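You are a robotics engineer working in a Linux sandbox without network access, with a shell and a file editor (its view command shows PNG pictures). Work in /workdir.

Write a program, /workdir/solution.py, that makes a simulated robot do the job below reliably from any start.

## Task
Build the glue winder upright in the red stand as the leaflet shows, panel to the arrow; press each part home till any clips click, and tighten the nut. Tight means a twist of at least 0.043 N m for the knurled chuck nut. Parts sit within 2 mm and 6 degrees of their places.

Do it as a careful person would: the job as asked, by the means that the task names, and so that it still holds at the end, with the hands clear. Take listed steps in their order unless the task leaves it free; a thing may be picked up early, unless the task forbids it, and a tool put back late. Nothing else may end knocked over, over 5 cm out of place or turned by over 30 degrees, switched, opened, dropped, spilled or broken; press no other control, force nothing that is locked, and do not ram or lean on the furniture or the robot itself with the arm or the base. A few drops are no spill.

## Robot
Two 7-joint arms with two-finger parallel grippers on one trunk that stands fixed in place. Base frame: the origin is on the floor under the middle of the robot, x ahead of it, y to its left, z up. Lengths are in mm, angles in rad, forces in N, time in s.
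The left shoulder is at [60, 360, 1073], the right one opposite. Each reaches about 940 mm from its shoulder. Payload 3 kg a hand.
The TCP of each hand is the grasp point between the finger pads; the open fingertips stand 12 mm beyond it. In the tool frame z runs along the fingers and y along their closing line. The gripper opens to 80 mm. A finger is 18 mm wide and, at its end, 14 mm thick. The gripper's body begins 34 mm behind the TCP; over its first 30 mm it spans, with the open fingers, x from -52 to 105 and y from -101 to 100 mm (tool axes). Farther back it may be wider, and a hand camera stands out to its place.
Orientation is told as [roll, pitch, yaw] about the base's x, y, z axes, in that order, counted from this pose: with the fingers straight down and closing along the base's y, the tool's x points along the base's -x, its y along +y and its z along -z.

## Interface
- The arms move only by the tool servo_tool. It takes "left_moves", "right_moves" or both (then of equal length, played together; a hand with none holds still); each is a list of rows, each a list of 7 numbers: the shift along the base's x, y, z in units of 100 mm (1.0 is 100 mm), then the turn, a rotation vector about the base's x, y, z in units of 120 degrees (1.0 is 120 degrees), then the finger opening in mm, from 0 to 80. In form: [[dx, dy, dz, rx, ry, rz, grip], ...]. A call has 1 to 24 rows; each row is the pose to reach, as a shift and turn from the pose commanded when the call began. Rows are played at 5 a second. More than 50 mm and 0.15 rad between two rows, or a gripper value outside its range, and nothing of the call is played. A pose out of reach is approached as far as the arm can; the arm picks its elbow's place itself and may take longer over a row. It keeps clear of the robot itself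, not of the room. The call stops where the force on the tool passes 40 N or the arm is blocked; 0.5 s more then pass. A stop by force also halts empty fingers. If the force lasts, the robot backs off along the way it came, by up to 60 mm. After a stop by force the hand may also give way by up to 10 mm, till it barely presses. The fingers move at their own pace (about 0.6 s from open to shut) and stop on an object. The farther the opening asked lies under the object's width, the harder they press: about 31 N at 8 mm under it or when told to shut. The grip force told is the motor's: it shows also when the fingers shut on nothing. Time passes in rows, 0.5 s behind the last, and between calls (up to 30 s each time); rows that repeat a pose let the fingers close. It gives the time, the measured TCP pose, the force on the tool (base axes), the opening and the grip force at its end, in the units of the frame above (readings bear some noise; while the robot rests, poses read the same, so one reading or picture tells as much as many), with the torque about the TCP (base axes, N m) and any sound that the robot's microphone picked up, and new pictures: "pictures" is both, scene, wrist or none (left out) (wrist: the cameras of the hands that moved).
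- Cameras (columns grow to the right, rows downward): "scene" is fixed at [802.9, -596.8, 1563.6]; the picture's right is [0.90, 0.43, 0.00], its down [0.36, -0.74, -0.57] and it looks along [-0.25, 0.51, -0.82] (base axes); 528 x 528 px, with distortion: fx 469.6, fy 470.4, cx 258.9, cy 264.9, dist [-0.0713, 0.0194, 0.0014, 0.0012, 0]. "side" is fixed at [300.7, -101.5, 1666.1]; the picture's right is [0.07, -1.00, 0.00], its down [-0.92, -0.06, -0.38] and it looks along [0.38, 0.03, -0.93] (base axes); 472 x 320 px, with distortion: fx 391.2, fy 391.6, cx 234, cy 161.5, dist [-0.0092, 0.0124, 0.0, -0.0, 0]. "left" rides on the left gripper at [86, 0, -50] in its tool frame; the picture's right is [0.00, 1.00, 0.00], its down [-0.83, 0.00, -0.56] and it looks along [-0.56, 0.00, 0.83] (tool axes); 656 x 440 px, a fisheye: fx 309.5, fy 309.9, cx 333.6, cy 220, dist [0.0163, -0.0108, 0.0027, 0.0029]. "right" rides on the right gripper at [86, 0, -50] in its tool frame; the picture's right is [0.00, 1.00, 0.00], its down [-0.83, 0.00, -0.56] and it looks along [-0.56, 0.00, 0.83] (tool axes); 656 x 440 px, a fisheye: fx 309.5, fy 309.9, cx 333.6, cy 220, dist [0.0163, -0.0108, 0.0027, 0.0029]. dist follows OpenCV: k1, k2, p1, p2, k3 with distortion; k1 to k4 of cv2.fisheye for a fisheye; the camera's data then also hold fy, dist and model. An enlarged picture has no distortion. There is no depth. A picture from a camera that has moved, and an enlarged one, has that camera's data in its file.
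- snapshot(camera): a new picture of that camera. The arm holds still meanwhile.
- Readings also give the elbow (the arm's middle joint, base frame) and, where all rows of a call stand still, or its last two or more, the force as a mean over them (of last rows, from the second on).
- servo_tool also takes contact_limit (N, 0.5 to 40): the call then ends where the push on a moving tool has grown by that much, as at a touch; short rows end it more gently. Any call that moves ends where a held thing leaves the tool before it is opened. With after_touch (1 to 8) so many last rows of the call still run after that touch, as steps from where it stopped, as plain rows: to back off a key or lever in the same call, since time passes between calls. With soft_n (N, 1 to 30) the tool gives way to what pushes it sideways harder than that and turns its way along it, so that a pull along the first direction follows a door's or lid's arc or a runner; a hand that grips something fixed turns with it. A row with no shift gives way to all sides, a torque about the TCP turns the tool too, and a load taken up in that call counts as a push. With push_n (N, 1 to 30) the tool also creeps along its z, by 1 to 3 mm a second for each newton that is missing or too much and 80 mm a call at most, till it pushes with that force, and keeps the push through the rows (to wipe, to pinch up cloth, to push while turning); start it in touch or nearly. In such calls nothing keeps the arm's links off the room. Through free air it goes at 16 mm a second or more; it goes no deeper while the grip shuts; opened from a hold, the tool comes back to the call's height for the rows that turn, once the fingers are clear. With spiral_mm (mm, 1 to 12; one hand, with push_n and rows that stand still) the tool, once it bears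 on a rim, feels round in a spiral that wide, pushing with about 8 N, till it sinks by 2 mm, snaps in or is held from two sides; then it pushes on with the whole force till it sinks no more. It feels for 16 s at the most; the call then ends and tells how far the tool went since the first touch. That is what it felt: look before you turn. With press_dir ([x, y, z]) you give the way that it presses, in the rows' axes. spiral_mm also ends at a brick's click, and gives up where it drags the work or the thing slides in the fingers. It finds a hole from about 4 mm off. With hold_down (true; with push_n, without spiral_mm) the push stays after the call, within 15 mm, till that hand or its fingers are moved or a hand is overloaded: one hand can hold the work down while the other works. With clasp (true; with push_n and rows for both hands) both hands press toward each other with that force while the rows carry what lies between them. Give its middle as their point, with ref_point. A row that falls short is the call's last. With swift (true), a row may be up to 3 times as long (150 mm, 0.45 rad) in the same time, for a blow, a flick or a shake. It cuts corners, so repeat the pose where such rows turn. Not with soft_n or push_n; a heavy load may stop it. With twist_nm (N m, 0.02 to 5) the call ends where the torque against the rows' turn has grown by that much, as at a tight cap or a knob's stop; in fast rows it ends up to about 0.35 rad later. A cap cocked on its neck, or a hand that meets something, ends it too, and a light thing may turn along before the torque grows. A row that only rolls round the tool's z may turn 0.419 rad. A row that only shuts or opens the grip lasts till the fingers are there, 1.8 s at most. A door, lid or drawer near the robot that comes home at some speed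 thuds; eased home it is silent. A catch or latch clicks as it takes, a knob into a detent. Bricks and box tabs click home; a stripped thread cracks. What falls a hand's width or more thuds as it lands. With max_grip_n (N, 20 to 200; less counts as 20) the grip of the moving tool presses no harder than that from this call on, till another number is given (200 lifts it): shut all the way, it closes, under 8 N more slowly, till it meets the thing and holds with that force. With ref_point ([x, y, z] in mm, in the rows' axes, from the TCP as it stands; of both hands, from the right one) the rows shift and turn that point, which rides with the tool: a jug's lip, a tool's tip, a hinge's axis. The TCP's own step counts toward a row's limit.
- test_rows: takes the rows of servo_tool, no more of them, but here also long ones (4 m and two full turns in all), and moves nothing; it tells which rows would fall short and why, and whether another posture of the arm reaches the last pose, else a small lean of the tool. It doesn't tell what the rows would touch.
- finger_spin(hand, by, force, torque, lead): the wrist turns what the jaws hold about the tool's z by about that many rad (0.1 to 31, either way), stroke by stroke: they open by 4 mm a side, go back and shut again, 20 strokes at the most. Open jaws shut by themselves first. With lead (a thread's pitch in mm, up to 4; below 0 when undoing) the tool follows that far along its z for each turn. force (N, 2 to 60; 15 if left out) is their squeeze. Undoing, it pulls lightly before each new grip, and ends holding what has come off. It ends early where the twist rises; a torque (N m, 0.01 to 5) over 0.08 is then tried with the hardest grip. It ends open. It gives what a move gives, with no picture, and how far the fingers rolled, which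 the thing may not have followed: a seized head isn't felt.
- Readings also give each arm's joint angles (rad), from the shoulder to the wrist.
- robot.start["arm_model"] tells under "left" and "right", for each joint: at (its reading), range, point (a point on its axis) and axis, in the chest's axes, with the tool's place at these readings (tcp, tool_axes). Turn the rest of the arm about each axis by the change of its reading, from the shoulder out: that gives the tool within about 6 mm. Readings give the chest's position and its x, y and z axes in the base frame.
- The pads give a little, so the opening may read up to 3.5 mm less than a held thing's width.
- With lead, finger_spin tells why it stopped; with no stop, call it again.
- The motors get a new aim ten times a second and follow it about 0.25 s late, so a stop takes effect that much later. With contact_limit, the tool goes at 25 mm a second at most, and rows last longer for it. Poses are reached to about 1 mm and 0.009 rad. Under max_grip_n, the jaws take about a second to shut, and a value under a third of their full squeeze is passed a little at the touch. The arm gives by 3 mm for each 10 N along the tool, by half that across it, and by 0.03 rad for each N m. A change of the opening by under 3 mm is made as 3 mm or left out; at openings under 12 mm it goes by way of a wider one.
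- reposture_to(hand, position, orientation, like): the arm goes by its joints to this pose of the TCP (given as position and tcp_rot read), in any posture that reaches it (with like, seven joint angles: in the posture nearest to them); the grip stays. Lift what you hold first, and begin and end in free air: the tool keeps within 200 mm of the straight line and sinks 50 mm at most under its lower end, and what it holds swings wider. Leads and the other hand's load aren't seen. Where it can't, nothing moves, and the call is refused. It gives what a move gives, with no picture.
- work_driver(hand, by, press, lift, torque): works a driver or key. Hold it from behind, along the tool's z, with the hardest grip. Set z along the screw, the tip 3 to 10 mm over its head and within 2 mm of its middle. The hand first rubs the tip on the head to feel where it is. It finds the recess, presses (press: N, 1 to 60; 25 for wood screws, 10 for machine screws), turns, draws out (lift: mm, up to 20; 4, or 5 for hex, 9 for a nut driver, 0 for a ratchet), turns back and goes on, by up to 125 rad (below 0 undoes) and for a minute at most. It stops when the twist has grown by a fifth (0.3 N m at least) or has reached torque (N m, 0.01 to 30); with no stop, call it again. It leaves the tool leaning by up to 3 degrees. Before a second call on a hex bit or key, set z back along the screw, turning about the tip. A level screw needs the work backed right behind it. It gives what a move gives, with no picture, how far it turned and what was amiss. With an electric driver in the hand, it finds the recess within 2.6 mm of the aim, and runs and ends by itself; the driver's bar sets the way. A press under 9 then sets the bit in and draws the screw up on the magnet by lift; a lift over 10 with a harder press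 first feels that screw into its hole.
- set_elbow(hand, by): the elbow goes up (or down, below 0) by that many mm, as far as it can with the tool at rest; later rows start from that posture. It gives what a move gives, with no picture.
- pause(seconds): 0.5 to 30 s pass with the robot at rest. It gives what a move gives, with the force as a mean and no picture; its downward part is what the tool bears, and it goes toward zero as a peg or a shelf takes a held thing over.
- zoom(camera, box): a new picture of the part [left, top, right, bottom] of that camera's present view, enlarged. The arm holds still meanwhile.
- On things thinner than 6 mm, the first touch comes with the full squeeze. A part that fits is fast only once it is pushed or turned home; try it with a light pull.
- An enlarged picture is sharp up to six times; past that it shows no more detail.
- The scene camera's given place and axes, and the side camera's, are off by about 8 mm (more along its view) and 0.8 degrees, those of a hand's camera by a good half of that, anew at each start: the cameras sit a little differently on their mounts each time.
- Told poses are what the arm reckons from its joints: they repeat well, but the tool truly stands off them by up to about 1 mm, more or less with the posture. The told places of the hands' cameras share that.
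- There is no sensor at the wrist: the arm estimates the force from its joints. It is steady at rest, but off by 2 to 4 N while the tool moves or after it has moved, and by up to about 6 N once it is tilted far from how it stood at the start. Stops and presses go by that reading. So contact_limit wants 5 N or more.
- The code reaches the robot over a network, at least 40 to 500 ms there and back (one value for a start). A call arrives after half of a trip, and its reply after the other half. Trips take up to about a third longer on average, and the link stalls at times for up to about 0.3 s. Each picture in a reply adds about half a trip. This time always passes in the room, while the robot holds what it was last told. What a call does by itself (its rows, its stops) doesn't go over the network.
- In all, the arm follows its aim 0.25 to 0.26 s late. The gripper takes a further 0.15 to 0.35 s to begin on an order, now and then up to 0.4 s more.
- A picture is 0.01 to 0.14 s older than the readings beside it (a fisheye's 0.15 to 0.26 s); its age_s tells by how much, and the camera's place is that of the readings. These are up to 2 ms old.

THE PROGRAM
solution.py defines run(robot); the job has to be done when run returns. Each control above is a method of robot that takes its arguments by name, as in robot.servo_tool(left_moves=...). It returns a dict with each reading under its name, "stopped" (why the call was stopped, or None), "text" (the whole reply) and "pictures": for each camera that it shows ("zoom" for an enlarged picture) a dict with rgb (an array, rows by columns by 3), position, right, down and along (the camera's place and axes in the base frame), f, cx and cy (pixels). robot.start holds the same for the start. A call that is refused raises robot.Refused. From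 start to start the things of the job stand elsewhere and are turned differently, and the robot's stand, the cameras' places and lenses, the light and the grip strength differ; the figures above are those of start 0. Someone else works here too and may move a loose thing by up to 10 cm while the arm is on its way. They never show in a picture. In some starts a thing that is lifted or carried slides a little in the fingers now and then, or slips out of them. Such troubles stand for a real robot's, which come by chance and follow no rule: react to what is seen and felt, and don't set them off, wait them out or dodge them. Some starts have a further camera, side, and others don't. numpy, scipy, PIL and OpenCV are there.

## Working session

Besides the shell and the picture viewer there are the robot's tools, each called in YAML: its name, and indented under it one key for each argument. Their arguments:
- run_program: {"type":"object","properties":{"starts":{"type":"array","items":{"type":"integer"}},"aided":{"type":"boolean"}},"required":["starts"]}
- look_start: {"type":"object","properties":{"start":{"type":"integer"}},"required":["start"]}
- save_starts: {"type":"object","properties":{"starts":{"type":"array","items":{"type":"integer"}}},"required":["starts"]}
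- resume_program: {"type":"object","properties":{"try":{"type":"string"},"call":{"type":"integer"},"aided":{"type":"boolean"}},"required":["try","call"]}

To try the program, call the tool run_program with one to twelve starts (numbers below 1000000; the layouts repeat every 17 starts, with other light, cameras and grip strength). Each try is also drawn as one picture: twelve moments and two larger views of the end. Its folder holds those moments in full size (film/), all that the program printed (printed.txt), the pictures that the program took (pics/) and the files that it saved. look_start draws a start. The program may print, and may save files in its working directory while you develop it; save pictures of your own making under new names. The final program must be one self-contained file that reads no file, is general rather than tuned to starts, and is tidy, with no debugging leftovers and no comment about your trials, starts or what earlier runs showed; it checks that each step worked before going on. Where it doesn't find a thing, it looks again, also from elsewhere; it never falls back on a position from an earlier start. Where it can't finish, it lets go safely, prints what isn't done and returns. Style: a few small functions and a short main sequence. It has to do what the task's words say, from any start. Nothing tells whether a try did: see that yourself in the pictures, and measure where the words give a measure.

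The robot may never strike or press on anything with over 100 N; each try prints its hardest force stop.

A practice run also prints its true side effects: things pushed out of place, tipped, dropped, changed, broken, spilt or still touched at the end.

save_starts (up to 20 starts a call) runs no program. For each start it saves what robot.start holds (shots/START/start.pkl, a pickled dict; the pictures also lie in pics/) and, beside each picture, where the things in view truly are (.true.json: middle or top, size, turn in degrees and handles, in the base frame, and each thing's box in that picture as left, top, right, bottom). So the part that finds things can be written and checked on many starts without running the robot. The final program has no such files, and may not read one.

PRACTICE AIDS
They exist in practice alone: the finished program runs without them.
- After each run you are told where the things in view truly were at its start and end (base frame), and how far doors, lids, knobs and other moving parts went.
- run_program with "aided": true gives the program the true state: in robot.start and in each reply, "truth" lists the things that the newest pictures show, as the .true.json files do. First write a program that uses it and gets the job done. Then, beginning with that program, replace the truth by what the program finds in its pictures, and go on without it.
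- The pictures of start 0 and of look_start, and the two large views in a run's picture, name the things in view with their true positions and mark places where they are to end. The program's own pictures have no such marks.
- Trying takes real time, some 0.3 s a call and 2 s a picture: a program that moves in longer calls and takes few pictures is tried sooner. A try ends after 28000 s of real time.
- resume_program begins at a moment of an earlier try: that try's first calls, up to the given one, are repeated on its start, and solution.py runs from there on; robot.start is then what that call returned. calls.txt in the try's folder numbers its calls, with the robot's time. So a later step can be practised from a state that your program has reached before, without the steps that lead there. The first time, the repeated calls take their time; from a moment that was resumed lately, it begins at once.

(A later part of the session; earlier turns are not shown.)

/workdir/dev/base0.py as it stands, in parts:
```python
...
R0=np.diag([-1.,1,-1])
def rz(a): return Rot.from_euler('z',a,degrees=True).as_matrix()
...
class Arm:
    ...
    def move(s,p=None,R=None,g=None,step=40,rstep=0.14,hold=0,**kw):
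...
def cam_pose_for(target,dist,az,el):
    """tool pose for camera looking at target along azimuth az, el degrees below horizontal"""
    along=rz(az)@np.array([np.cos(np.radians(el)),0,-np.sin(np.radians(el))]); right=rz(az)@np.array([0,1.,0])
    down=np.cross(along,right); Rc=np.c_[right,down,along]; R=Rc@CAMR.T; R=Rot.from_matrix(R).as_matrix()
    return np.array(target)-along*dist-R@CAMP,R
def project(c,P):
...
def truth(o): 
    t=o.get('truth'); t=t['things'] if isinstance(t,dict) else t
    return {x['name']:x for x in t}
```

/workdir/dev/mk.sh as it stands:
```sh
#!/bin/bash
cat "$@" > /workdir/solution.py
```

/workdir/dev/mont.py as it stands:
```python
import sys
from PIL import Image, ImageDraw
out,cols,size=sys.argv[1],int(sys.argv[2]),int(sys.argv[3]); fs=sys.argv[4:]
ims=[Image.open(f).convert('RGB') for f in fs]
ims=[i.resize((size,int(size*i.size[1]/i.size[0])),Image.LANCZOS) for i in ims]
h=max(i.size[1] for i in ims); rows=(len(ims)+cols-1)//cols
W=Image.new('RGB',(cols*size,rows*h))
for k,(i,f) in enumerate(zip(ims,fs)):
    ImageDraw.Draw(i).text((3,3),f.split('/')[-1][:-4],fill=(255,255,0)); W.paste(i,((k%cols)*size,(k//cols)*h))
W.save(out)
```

View /workdir/pics/m.png

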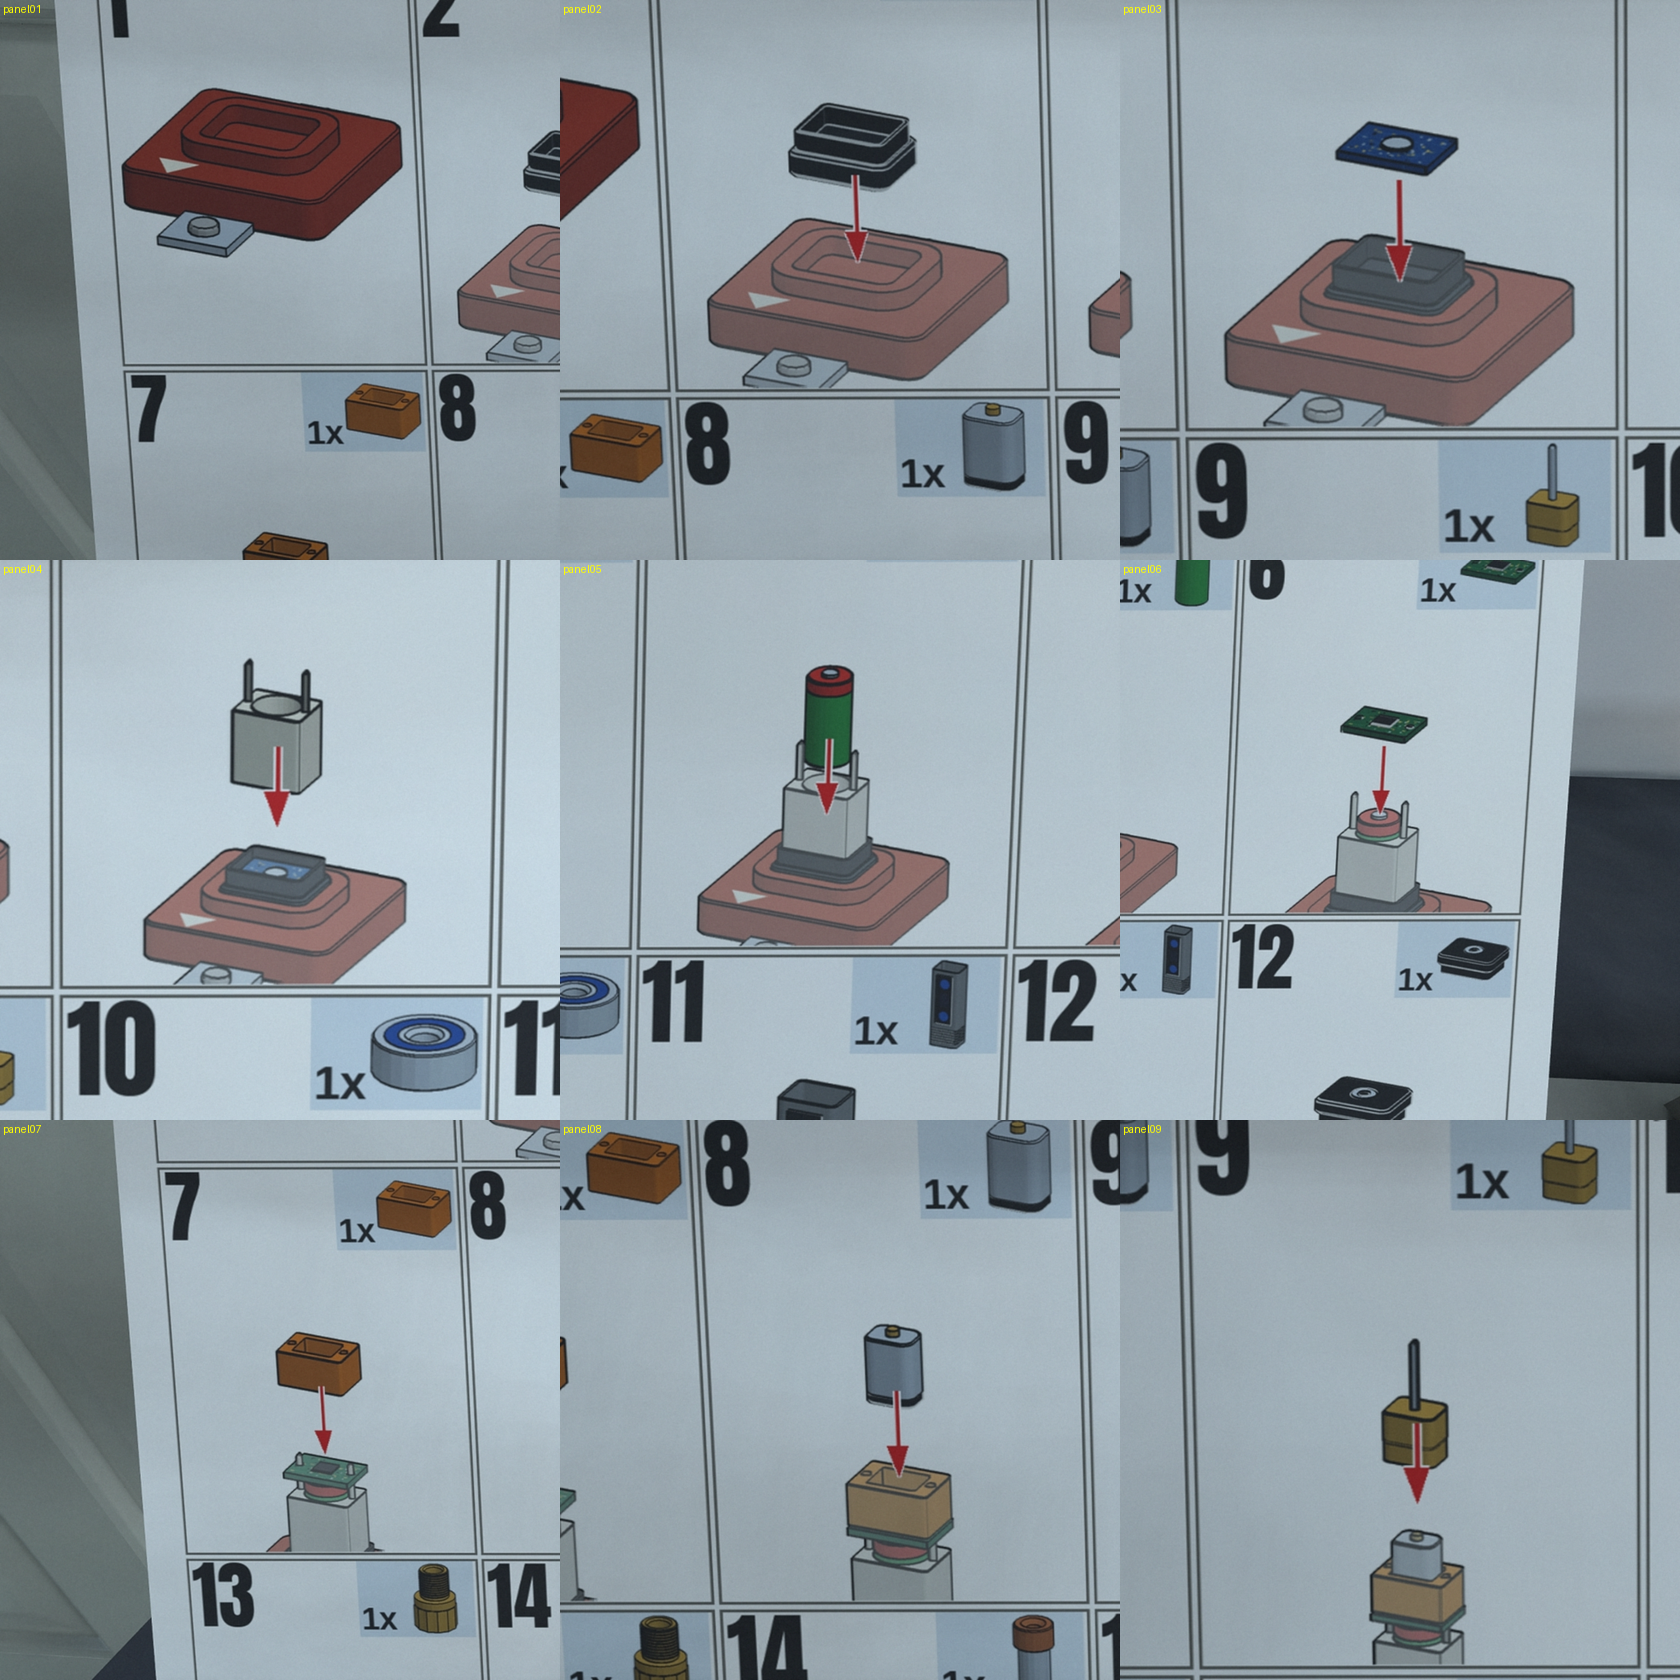

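View /workdir/pics/m2.png

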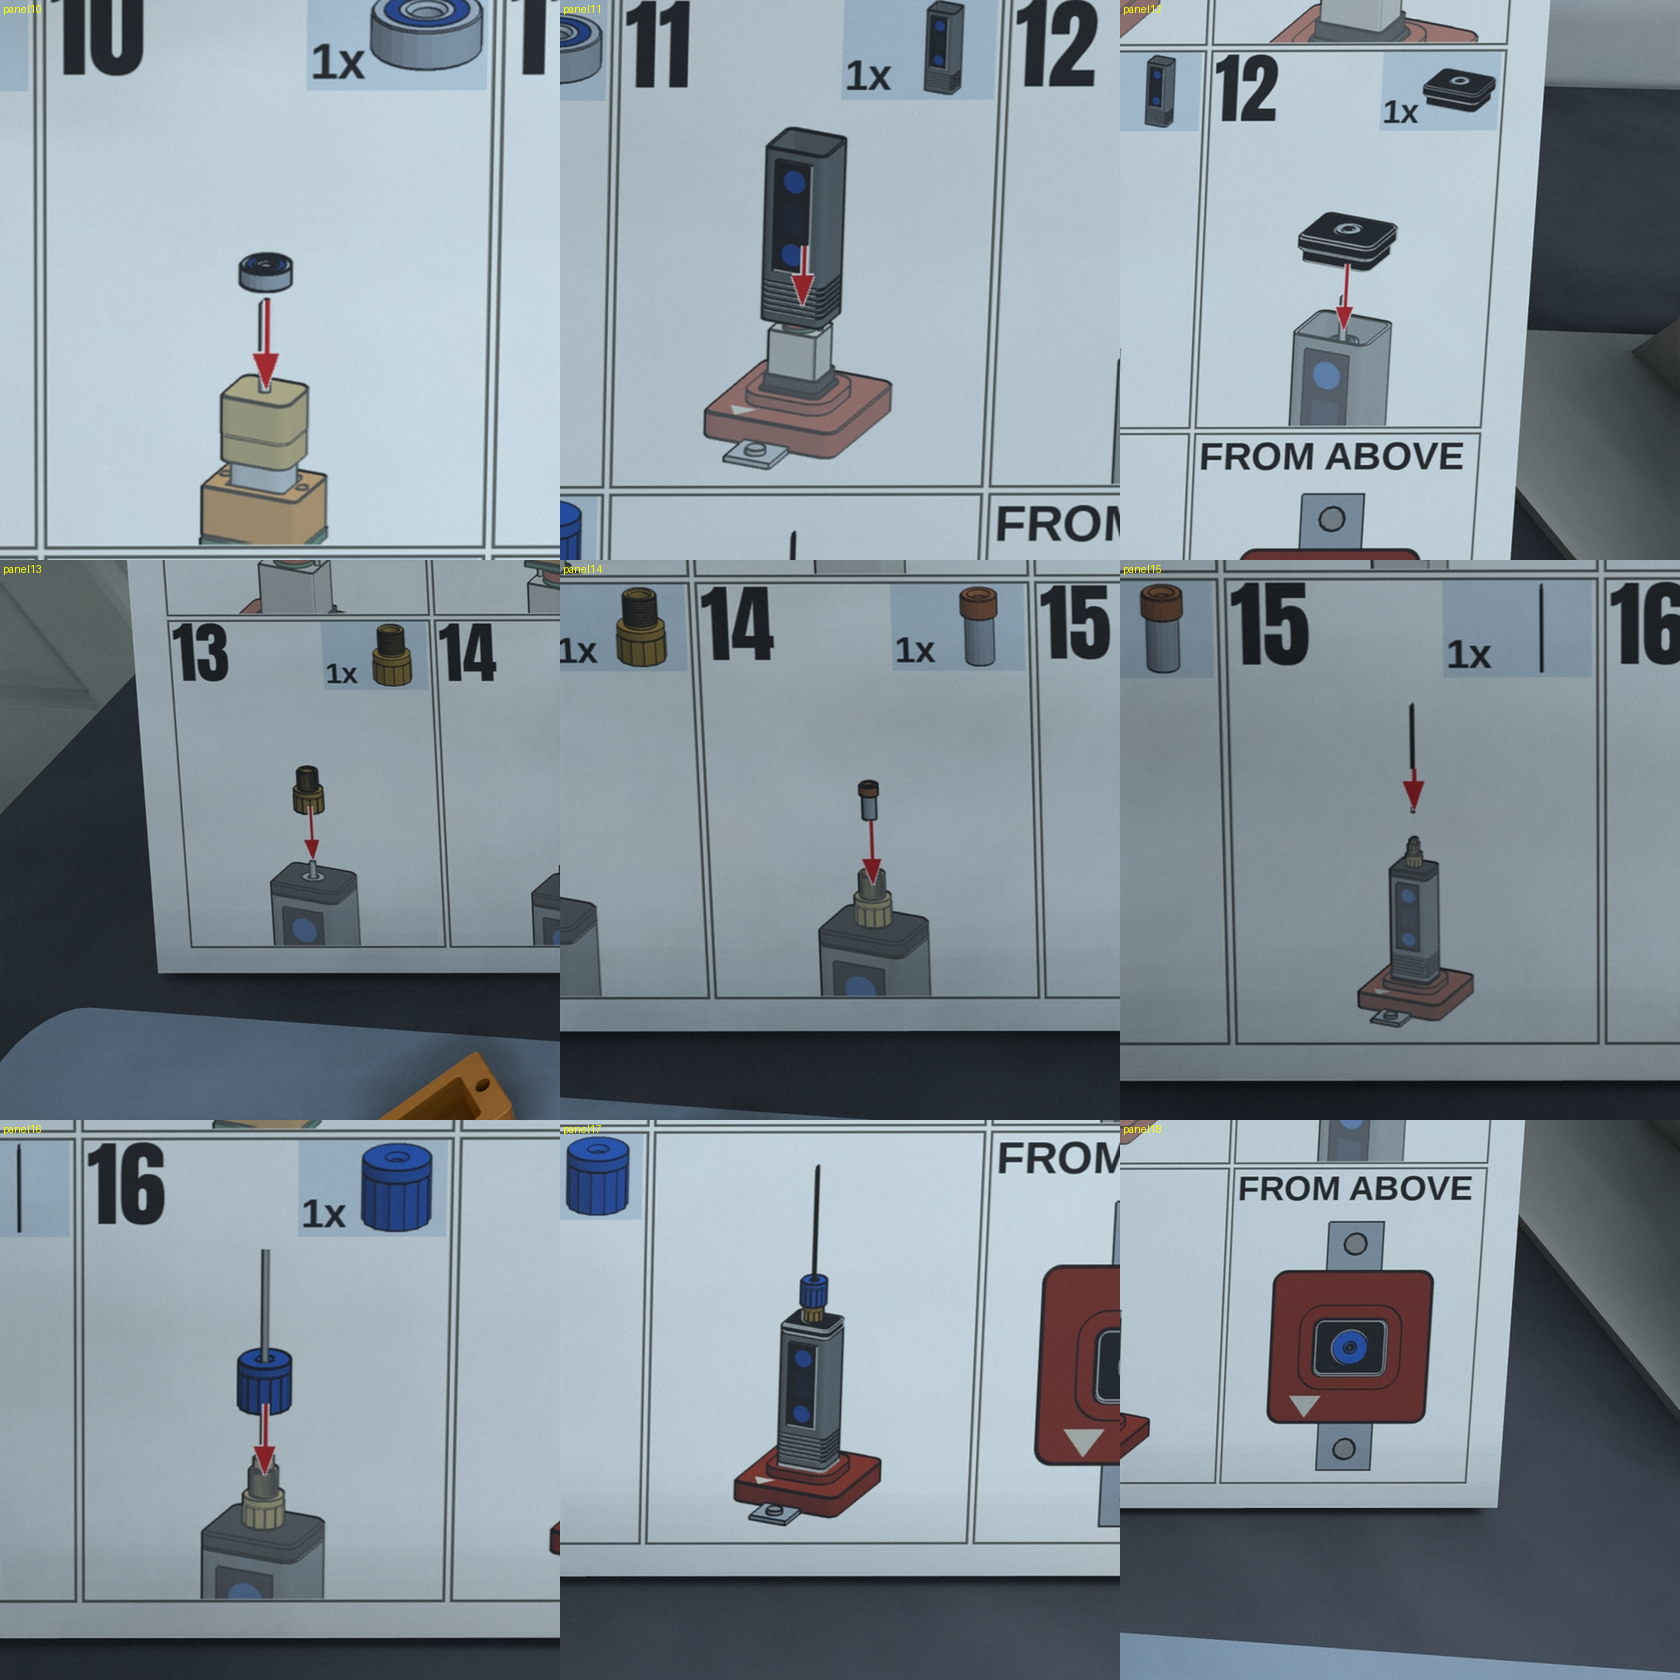

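```bash
cd /workdir; cat >> dev/base0.py <<'E'
class Kin:
    def __init__(s,start,side):
        m=start['arm_model'][side]; s.q0=np.array(m['at']); s.lim=np.array(m['range']); s.c=np.array(start['chest position'])
        s.pt=np.array(m['point'])+s.c; s.ax=np.array(m['axis']); s.ax/=np.linalg.norm(s.ax,axis=1)[:,None]
        s.tcp=np.array(m['tcp'])+s.c; s.R=np.array(m['tool_axes']).T
    def fk(s,q):
        Rs=Rot.from_rotvec(s.ax*(q-s.q0)[:,None]).as_matrix(); R=np.eye(3); t=np.zeros(3); P=[];A=[]
        for i in range(7):
            P.append(R@s.pt[i]+t); A.append(R@s.ax[i]); t=t+R@(s.pt[i]-Rs[i]@s.pt[i]); R=R@Rs[i]
        return R@s.tcp+t,R@s.R,np.array(P),np.array(A)
    def ik(s,p,R,q,n=60):
        q=np.array(q,float)
        for _ in range(n):
            pp,RR,P,A=s.fk(q); e=np.r_[(p-pp)/300,Rot.from_matrix(R@RR.T).as_rotvec()]
            if np.abs(e).max()<1e-3: return q
            J=np.r_[np.cross(A,pp-P).T/300,A.T]; d=J.T@np.linalg.solve(J@J.T+1e-3*np.eye(6),e)
            q=np.clip(q+d*min(1,.4/np.abs(d).max()),s.lim[:,0]+.03,s.lim[:,1]-.03)
        return None
def zoom_at(robot,side,cam,P,radius):
    u=project(cam,P)[0]; h=max(20,cam['f']*radius/np.linalg.norm(np.array(P)-cam['position']))
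    H,W=cam['rgb'].shape[:2]; box=[max(0,u[0]-h),max(0,u[1]-h),min(W,u[0]+h),min(H,u[1]+h)]
    return robot.zoom(camera=side,box=[int(round(x)) for x in box])['pictures']['zoom']
E
cat > dev/e1.py <<'E'
def run(robot):
    A={k:Arm(robot,k) for k in('left','right')}; K={k:Kin(robot.start,k) for k in A}
    T=truth(robot.start); T['stand']={'centre':[650,-70,755],'size':[100,100,20]}
    home={'left':np.array([400,400,1000.]),'right':np.array([400,-450,1000.])}
    for k in A: A[k].move(home[k],R0)
    out=[]
    for side in A:
      a=A[side]
      for n,t in T.items():
        c=np.array(t['centre'])
        if n in('leaflet','grey parts board') or (c[1]>-50)!=(side=='left'): continue
        rad=np.linalg.norm(t['size'])/2+8
        for az in (-70,0,70):
            p,R=cam_pose_for(c,170 if max(t['size'])<60 else 230,az,52)
            if K[side].ik(p,R,a.q) is None: continue
            if (p[:2]-[843,135])@[.656,.755]>-150 and p[1]>-100: continue
            a.move([*a.p[:2],900]); a.move([*p[:2],900],R)
            if np.hypot(p[0]-804,p[1]+88)<120: p[2]=max(p[2],860)
            o=a.move(p,R,hold=2,pictures='wrist')
            z=zoom_at(robot,side,o['pictures'][side],c,rad)
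            cv2.imwrite(f"v_{n.replace(' ','_')}_{az}.png",z['rgb'][::-1,::-1,::-1])
            out.append((n,side,az,z,a.mp,a.mR))
      a.move([*a.p[:2],950]); a.move(home[side],R0)
    pickle.dump(out,open('views.pkl','wb'))
E
dev/mk.sh dev/base0.py dev/e1.py
```

```text
(no output)
```

run_program:
  starts: [0]
  aided: true

```text
start 0: the program ran to its end; ended at 226 s after 162 calls; force stops 0; side effects: none; picture: runs/006_start0/film.png
truly, at the start (base frame, mm): tail piece middle [647.0, 50.0, 752.0], turned -79.0 degrees; blue contact board middle [506.0, -57.0, 754.0], turned -43.0 degrees; round cell middle [392.0, -25.0, 748.0], turned -52.0 degrees; green control board middle [541.0, 85.0, 754.0], turned -43.0 degrees; drive motor middle [582.0, -88.0, 751.0], turned -93.0 degrees; gearbox middle [595.0, -139.0, 761.0], turned -68.0 degrees; ball bearing middle [666.0, -225.0, 755.0], turned -45.0 degrees; winding rod middle [804.0, -88.0, 792.0], turned -45.0 degrees; cell sleeve middle [511.0, -163.0, 750.0], turned -99.0 degrees; motor mount middle [666.0, 112.0, 751.0], turned 6.0 degrees; tool housing middle [763.0, -18.0, 756.0], turned -158.0 degrees; nose piece middle [716.0, -274.0, 756.0], turned -45.0 degrees; chuck body middle [786.0, -365.0, 746.0], turned 10.0 degrees; knurled chuck nut middle [628.0, -275.0, 748.0], turned -78.0 degrees; grey parts board middle [547.0, 39.0, 746.0], turned -43.0 degrees; leaflet middle [843.0, 135.0, 873.0], turned -41.0 degrees
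truly, at the end (base frame, mm): tail piece middle [647.0, 50.0, 752.0], turned -79.0 degrees; blue contact board middle [506.0, -57.0, 754.0], turned -43.0 degrees; round cell middle [392.0, -25.0, 748.0], turned -52.0 degrees; green control board middle [541.0, 85.0, 754.0], turned -43.0 degrees; drive motor middle [582.0, -88.0, 751.0], turned -93.0 degrees; gearbox middle [595.0, -139.0, 761.0], turned -68.0 degrees; ball bearing middle [666.0, -225.0, 755.0], turned -45.0 degrees; collet middle [803.0, -217.0, 751.0], turned 103.0 degrees; winding rod middle [804.0, -88.0, 792.0], turned -45.0 degrees; cell sleeve middle [511.0, -163.0, 750.0], turned -99.0 degrees; motor mount middle [666.0, 112.0, 751.0], turned 6.0 degrees; tool housing middle [763.0, -18.0, 756.0], turned -158.0 degrees; nose piece middle [716.0, -274.0, 756.0], turned -45.0 degrees; chuck body middle [786.0, -365.0, 746.0], turned 10.0 degrees; knurled chuck nut middle [628.0, -275.0, 748.0], turned -78.0 degrees
```

```bash
cd /workdir; ls runs/006_start0; tail -3 runs/006_start0/calls.txt
```

```text
calls.txt
film
film.png
pics
printed.txt
solution.py
v_ball_bearing_-70.png
v_ball_bearing_0.png
v_ball_bearing_70.png
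v_blue_contact_board_0.png
v_blue_contact_board_70.png
v_cell_sleeve_-70.png
v_cell_sleeve_0.png
v_cell_sleeve_70.png
v_chuck_body_-70.png
v_chuck_body_0.png
v_chuck_body_70.png
v_drive_motor_-70.png
v_drive_motor_0.png
v_drive_motor_70.png
v_gearbox_-70.png
v_gearbox_0.png
v_gearbox_70.png
v_green_control_board_-70.png
v_green_control_board_0.png
v_green_control_board_70.png
v_knurled_chuck_nut_-70.png
v_knurled_chuck_nut_0.png
v_knurled_chuck_nut_70.png
v_nose_piece_-70.png
v_nose_piece_0.png
v_nose_piece_70.png
v_round_cell_-70.png
v_round_cell_0.png
v_round_cell_70.png
v_stand_-70.png
v_stand_0.png
v_stand_70.png
v_tail_piece_-70.png
v_tail_piece_0.png
v_tail_piece_70.png
v_tool_housing_0.png
v_winding_rod_-70.png
v_winding_rod_0.png
v_winding_rod_70.png
views.pkl
160 221.9 s zoom
161 223.0 s servo_tool
162 225.7 s servo_tool
```

```bash
cd /workdir/runs/006_start0; python3 ../../dev/mont.py ../../pics/m.png 4 420 v_stand_-70.png v_stand_70.png v_tail_piece_0.png v_tail_piece_70.png v_blue*_0.png v_blue*_70.png v_cell_sleeve_-70.png v_cell_sleeve_70.png v_round_cell_0.png v_round_cell_70.png v_green*_0.png v_green*_70.png v_drive_motor_0.png v_drive_motor_70.png v_gearbox_0.png v_gearbox_70.png; python3 ../../dev/mont.py ../../pics/m2.png 4 420 v_ball*_0.png v_ball*_70.png v_tool* v_nose_piece_0.png v_nose_piece_70.png v_chuck* v_wind* v_knurled*_0.png
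```

```text
(no output)
```

View /workdir/pics/m.png

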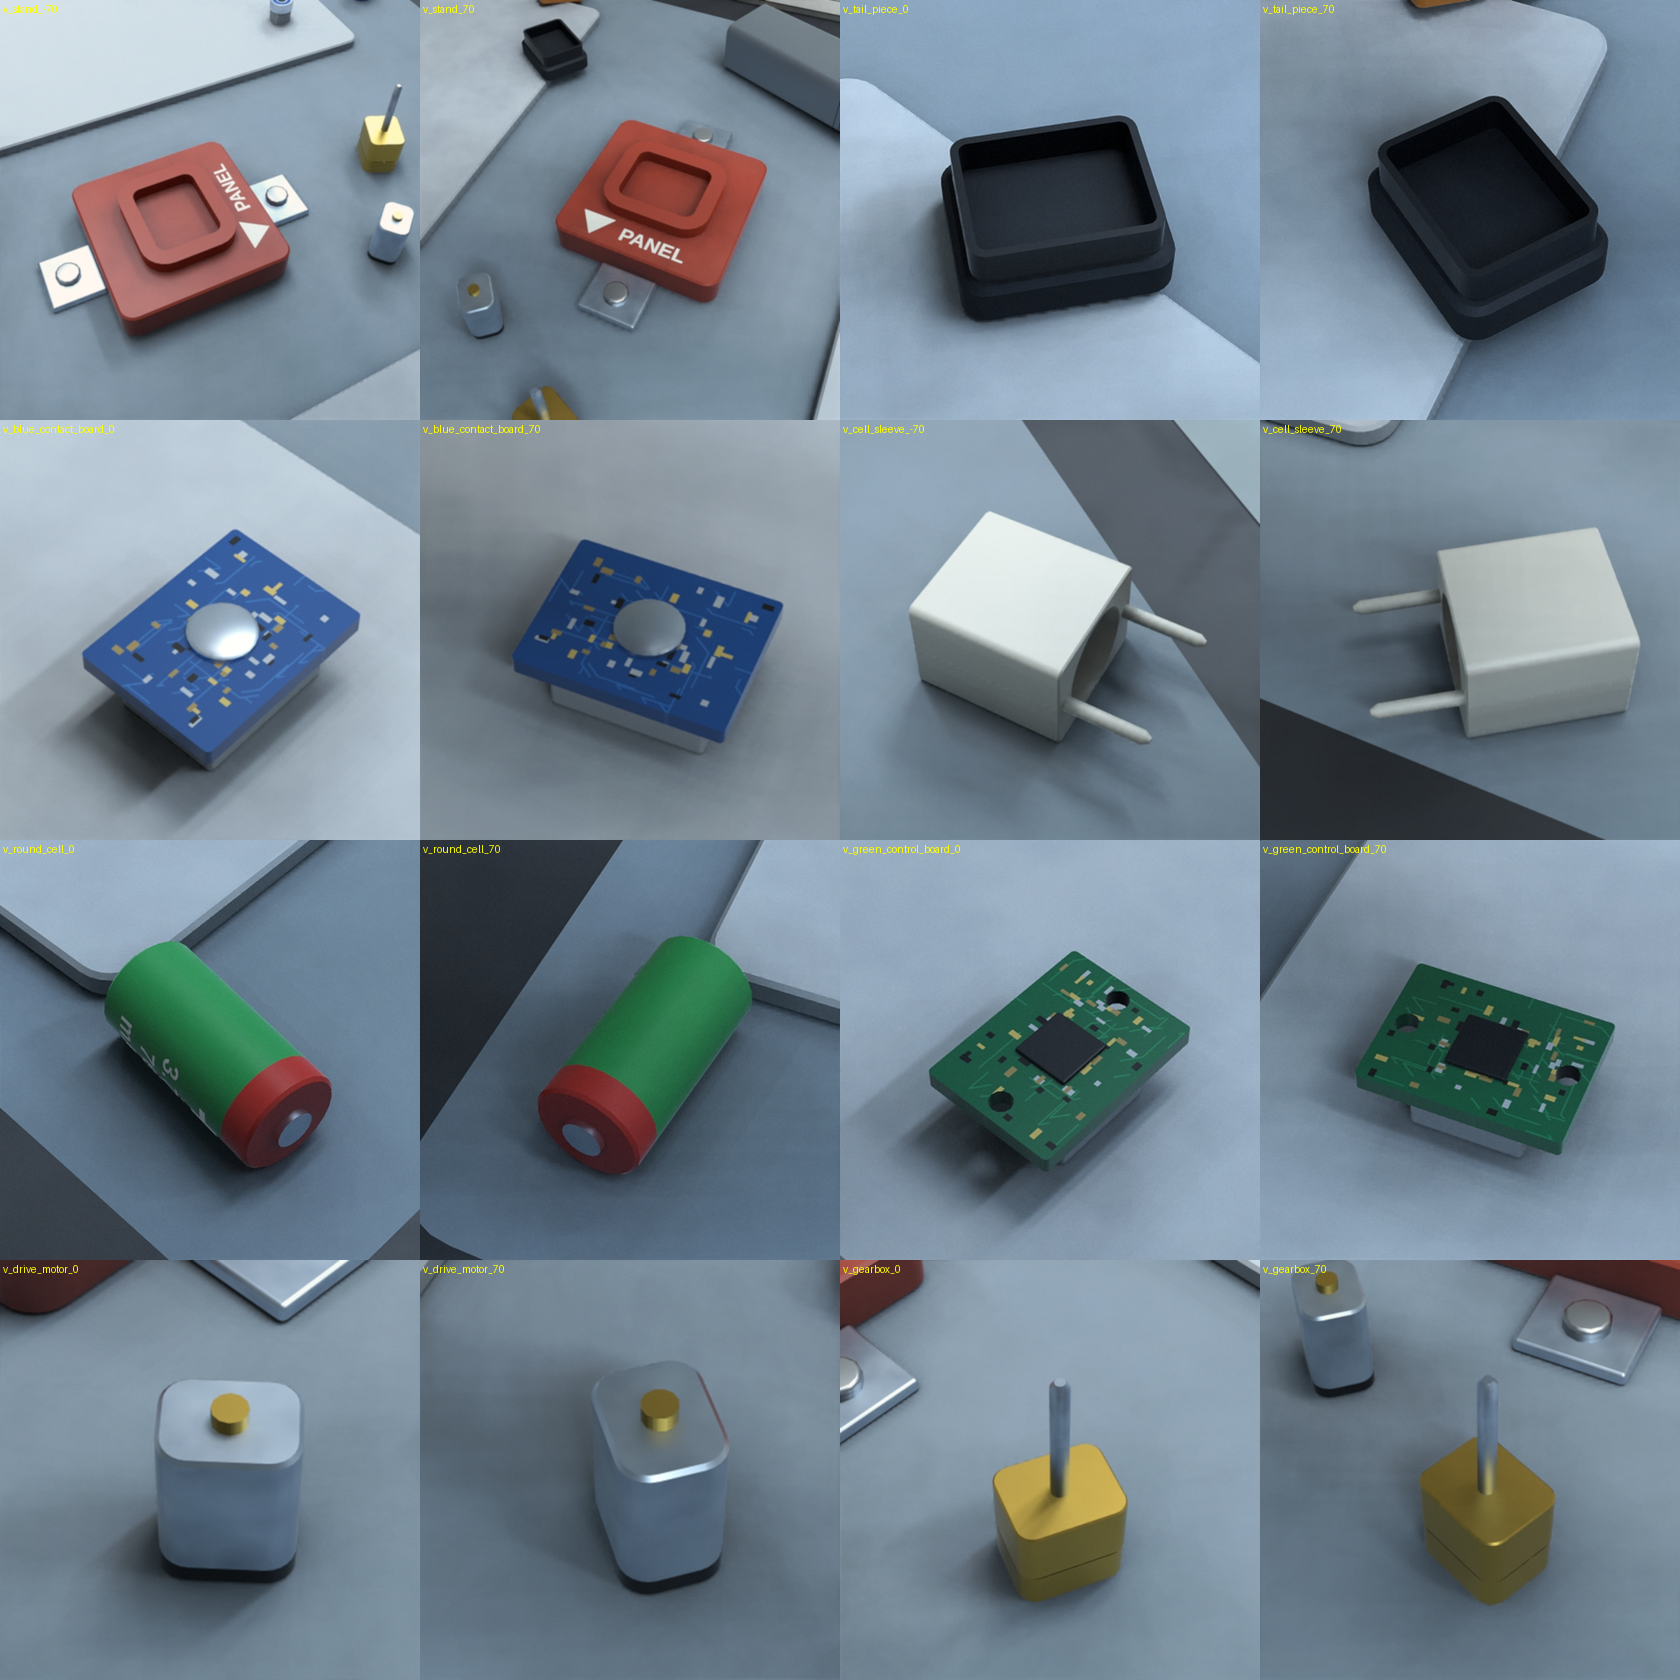

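View /workdir/pics/m2.png

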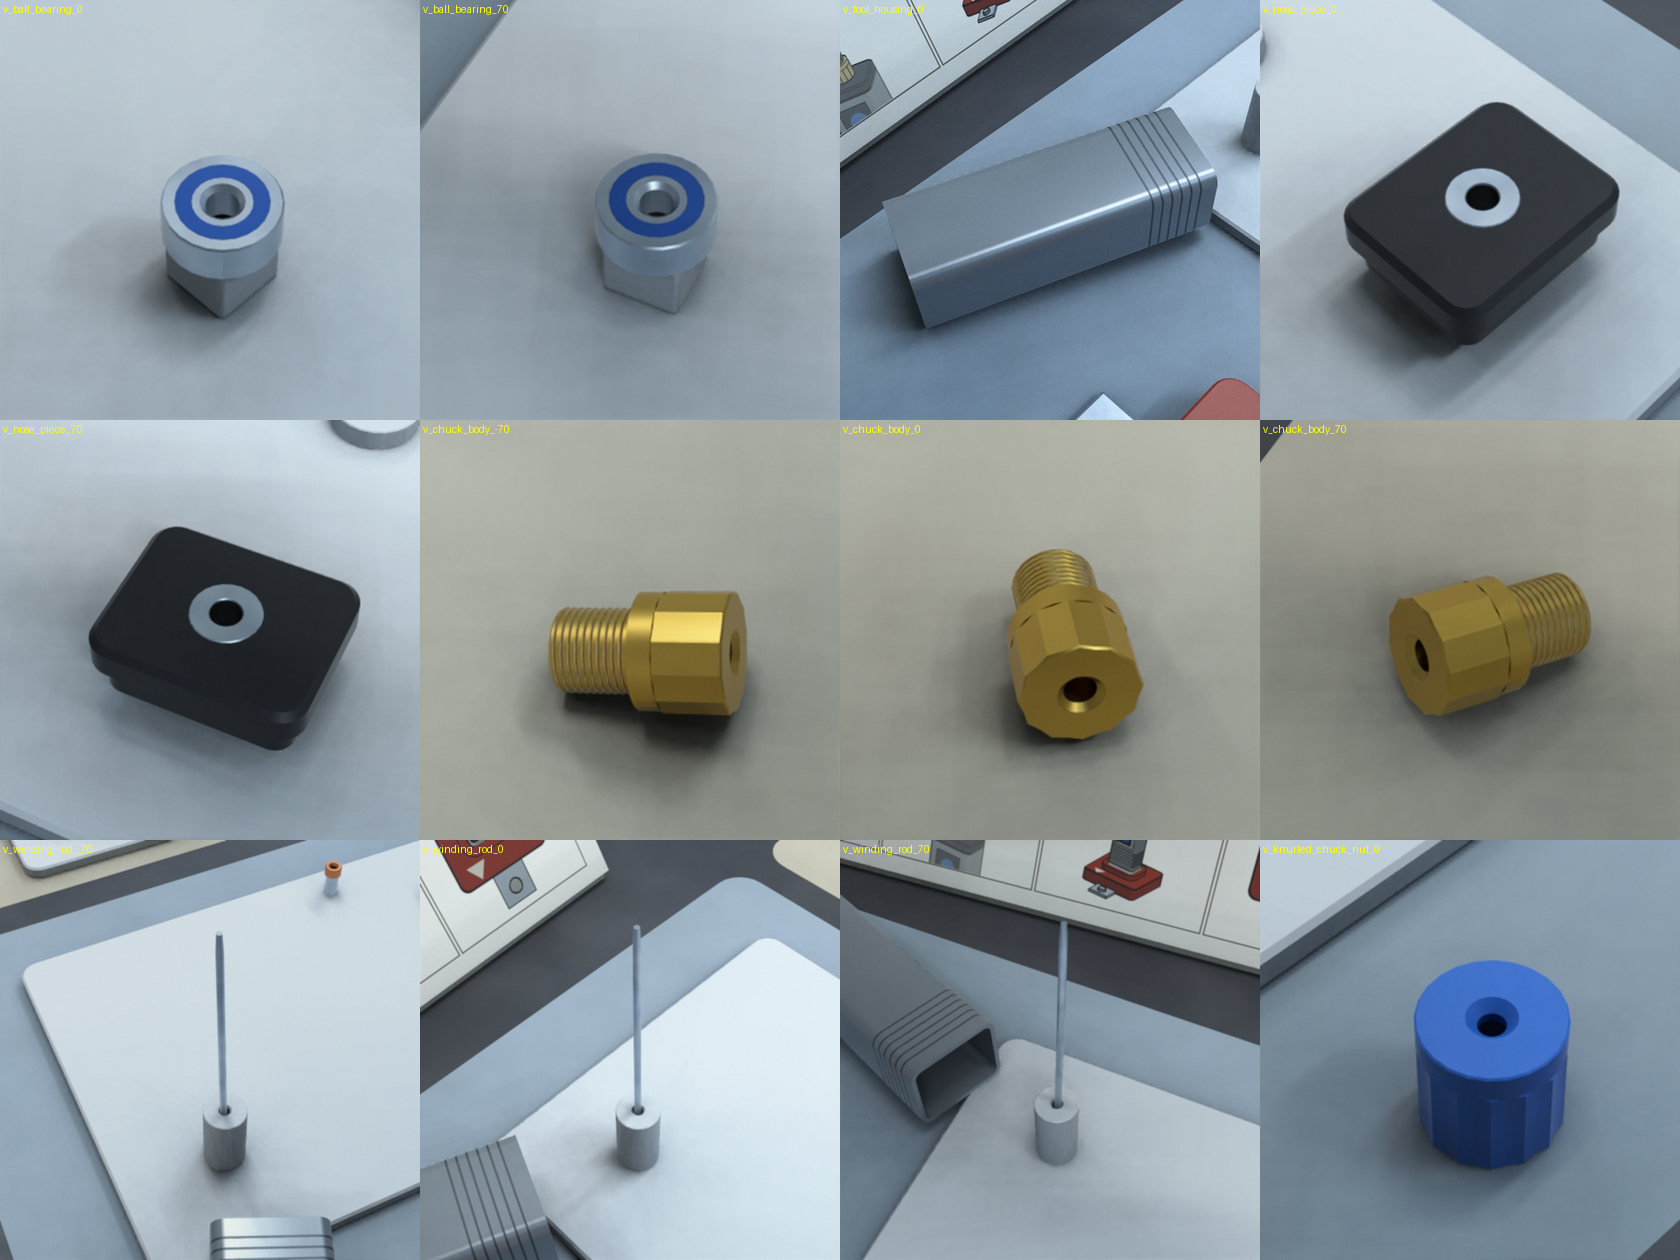

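```bash
cd /workdir; cat > dev/e1.py <<'E'
import time
def run(robot):
    A={k:Arm(robot,k) for k in('left','right')}; K={k:Kin(robot.start,k) for k in A}
    L,Rr=A['left'],A['right']; out=[]
    def keep(n,z,a):
        cv2.imwrite(f"v_{n}.png",z['rgb'][::-1,::-1,::-1]); out.append((n,z,{k:(A[k].mp,A[k].mR,A[k].w) for k in A}))
    t=time.time()
    for side in A:
        a=A[side]
        for g in (80,40,14,0):
            o=a.move(g=g,hold=4,pictures='wrist'); keep(f'own_{side}_{g}_full',o['pictures'][side],a); print(g,a.w,time.time()-t)
            for box in ([[130,250,290,410],[380,250,540,410]] if g==80 else [[230,240,440,440]]):
                keep(f'own_{side}_{g}_{box[0]}',robot.zoom(camera=side,box=box)['pictures']['zoom'],a); print(time.time()-t)
    Rr.move([480,-150,1100],R0,g=30)
    L.move([400,350,1150],R0,g=80)
    for name,Rt,pt in (('side',R0,[480,-150,1100]),('front',rz(-90)@R0,[480,-150,1100]),('back',rz(90)@R0,[480,-150,1100])):
        Rr.move(pt,Rt)
        p,R=cam_pose_for(np.array(pt)+[0,0,50],330,-90,0)
        o=L.move(p,R,hold=2,pictures='both'); print(o['text'])
        keep(f'hand_{name}_full',o['pictures']['left'],L)
        keep(f'hand_{name}',zoom_at(robot,'left',o['pictures']['left'],np.array(pt)+[0,0,70],125),L)
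        keep(f'tip_{name}',zoom_at(robot,'left',o['pictures']['left'],np.array(pt)+[0,0,15],45),L)
    pickle.dump(out,open('views.pkl','wb'))
E
dev/mk.sh dev/base0.py dev/e1.py
```

```text
(no output)
```

run_program:
  starts: [0]
  aided: true

```text
start 0: the program ran to its end; ended at 36 s after 32 calls; force stops 0; side effects: none; picture: runs/007_start0/film.png
truly, at the start (base frame, mm): tail piece middle [647.0, 50.0, 752.0], turned -79.0 degrees; blue contact board middle [506.0, -57.0, 754.0], turned -43.0 degrees; round cell middle [392.0, -25.0, 748.0], turned -52.0 degrees; green control board middle [541.0, 85.0, 754.0], turned -43.0 degrees; drive motor middle [582.0, -88.0, 751.0], turned -93.0 degrees; gearbox middle [595.0, -139.0, 761.0], turned -68.0 degrees; ball bearing middle [666.0, -225.0, 755.0], turned -45.0 degrees; winding rod middle [804.0, -88.0, 792.0], turned -45.0 degrees; cell sleeve middle [511.0, -163.0, 750.0], turned -99.0 degrees; motor mount middle [666.0, 112.0, 751.0], turned 6.0 degrees; tool housing middle [763.0, -18.0, 756.0], turned -158.0 degrees; nose piece middle [716.0, -274.0, 756.0], turned -45.0 degrees; chuck body middle [786.0, -365.0, 746.0], turned 10.0 degrees; knurled chuck nut middle [628.0, -275.0, 748.0], turned -78.0 degrees; grey parts board middle [547.0, 39.0, 746.0], turned -43.0 degrees; leaflet middle [843.0, 135.0, 873.0], turned -41.0 degrees
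truly, at the end (base frame, mm): tail piece middle [647.0, 50.0, 752.0], turned -79.0 degrees; blue contact board middle [506.0, -57.0, 754.0], turned -43.0 degrees; round cell middle [392.0, -25.0, 748.0], turned -52.0 degrees; green control board middle [541.0, 85.0, 754.0], turned -43.0 degrees; drive motor middle [582.0, -88.0, 751.0], turned -93.0 degrees; gearbox middle [595.0, -139.0, 761.0], turned -68.0 degrees; ball bearing middle [666.0, -225.0, 755.0], turned -45.0 degrees; collet middle [803.0, -217.0, 751.0], turned 103.0 degrees; winding rod middle [804.0, -88.0, 792.0], turned -45.0 degrees; cell sleeve middle [511.0, -163.0, 750.0], turned -99.0 degrees; motor mount middle [666.0, 112.0, 751.0], turned 6.0 degrees; tool housing middle [763.0, -18.0, 756.0], turned -158.0 degrees; nose piece middle [716.0, -274.0, 756.0], turned -45.0 degrees; chuck body middle [786.0, -365.0, 746.0], turned 10.0 degrees; knurled chuck nut middle [628.0, -275.0, 748.0], turned -78.0 degrees; grey parts board middle [547.0, 39.0, 746.0], turned -43.0 degrees
t_force: [-3.0, -0.2, -1.2]
left_mean force: [-2.18, -0.94, -1.79]
left_ft_torque: [-0.26, -0.03, 0.46]
left_gripper_width: 80.2
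left_finger_force: 0.1
left_joint angles: [1.246, -0.557, -0.777, 2.386, 0.681, 0.792, -1.513]
left_elbow: [78.1, 489.1, 1372.1]
right_position: [479.8, -150.0, 1100.2]
right_tcp_rot: [0.0, 0.0, 0.002]
right_contact_force: [0.8, 0.7, -0.6]
right_mean force: [0.28, 0.57, -0.44]
right_ft_torque: [-0.06, 0.03, 0.14]
right_gripper_width: 30.0
right_finger_force: 0.1
right_joint angles: [0.188, -0.265, 0.257, 2.276, 0.073, 1.124, 0.403]
right_elbow: [50.0, -340.0, 1399.1]
left joints allow a turn about the tool's z of: [3.316, -3.665]
chest position: [-0.0, -0.1, 1072.9]
chest axes: [[1.0, -0.0001, 0.0], [0.0001, 1.0, 0.0], [0.0, 0.0, 1.0]]
t: 29.2
left_position: [480.0, 90.3, 1192.7]
left_tcp_rot: [0.0, -0.976, -1.569]
left_contact_force: [-3.2, -0.1, -1.3]
left_mean force: [-3.05, -0.14, -1.3]
left_ft_torque: [-0.27, -0.05, 0.48]
left_gripper_width: 80.2
left_finger_force: 0.0
left_joint angles: [1.246, -0.557, -0.777, 2.388, 0.679, 0.791, -1.511]
left_elbow: [76.8, 489.1, 1372.0]
right_position: [480.0, -150.3, 1099.7]
right_tcp_rot: [-0.001, -0.002, -1.567]
right_contact_force: [0.0, -0.4, 0.5]
right_mean force: [0.06, -0.35, 0.35]
right_ft_torque: [0.13, 0.0, 0.05]
right_gripper_width: 30.0
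right_finger_force: 0.0
right_joint angles: [0.005, -0.279, 0.426, 2.272, 0.124, 1.131, 1.93]
right_elbow: [45.0, -326.1, 1397.0]
left joints allow a turn about the tool's z of: [3.316, -3.665]
chest position: [-0.0, -0.1, 1072.9]
chest axes: [[1.0, 0.0, 0.0], [0.0, 1.0, 0.0], [0.0, 0.0, 1.0]]
t: 36.1
left_position: [480.0, 90.3, 1192.7]
left_tcp_rot: [0.0, -0.976, -1.569]
left_contact_force: [-3.2, -0.3, -1.1]
left_mean force: [-3.11, -0.12, -1.22]
left_ft_torque: [-0.24, -0.06, 0.47]
left_gripper_width: 80.2
left_finger_force: 0.0
left_joint angles: [1.246, -0.557, -0.777, 2.388, 0.679, 0.791, -1.511]
left_elbow: [76.8, 489.1, 1372.0]
right_position: [480.1, -150.0, 1099.9]
right_tcp_rot: [0.001, 0.001, 1.569]
right_contact_force: [-1.0, 0.5, -0.2]
right_mean force: [-0.99, 0.58, -0.09]
right_ft_torque: [-0.08, -0.12, 0.16]
right_gripper_width: 30.0
right_finger_force: 0.2
right_joint angles: [0.361, -0.255, 0.096, 2.272, 0.026, 1.126, -1.127]
right_elbow: [56.9, -353.0, 1399.0]
left joints allow a turn about the tool's z of: [3.316, -3.665]
chest position: [-0.0, -0.1, 1072.9]
chest axes: [[1.0, 0.0, 0.0], [0.0, 1.0, 0.0], [0.0, 0.0, 1.0]]
```

```bash
cd /workdir; cd runs/007_start0; ls; head -30 printed.txt; python3 ../../dev/mont.py ../../pics/m.png 3 560 v_hand_side.png v_hand_front.png v_hand_back.png v_tip_side.png v_tip_front.png v_tip_back.png; python3 ../../dev/mont.py ../../pics/m2.png 3 560 v_own_left_80_full.png v_own_left_80_130.png v_own_left_80_380.png v_own_left_40_230.png v_own_left_14_230.png v_own_left_0_230.png
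```

```text
calls.txt
film
film.png
pics
printed.txt
solution.py
v_hand_back.png
v_hand_back_full.png
v_hand_front.png
v_hand_front_full.png
v_hand_side.png
v_hand_side_full.png
v_own_left_0_230.png
v_own_left_0_full.png
v_own_left_14_230.png
v_own_left_14_full.png
v_own_left_40_230.png
v_own_left_40_full.png
v_own_left_80_130.png
v_own_left_80_380.png
v_own_left_80_full.png
v_own_right_0_230.png
v_own_right_0_full.png
v_own_right_14_230.png
v_own_right_14_full.png
v_own_right_40_230.png
v_own_right_40_full.png
v_own_right_80_130.png
v_own_right_80_380.png
v_own_right_80_full.png
v_tip_back.png
v_tip_front.png
v_tip_side.png
views.pkl
80 80.2 2.0607144832611084
3.1844966411590576
4.051450967788696
40 39.9 5.833140850067139
6.652386903762817
14 14.1 8.856159925460815
9.858221769332886
0 0.0 11.863102674484253
12.813706398010254
80 80.2 14.548381567001343
15.49215292930603
16.345540761947632
40 39.9 18.179187297821045
19.138384580612183
14 14.1 20.91974449157715
21.797722339630127
0 0.0 23.72207808494568
24.564807653427124
t: 24.6
left_position: [480.2, 90.1, 1192.8]
left_tcp_rot: [0.0, -0.976, -1.571]
left_contact_force: [-3.0, -0.2, -1.2]
left_mean force: [-2.18, -0.94, -1.79]
left_ft_torque: [-0.26, -0.03, 0.46]
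left_gripper_width: 80.2
left_finger_force: 0.1
left_joint angles: [1.246, -0.557, -0.777, 2.386, 0.681, 0.792, -1.513]
left_elbow: [78.1, 489.1, 1372.1]
right_position: [479.8, -150.0, 1100.2]
right_tcp_rot: [0.0, 0.0, 0.002]
```

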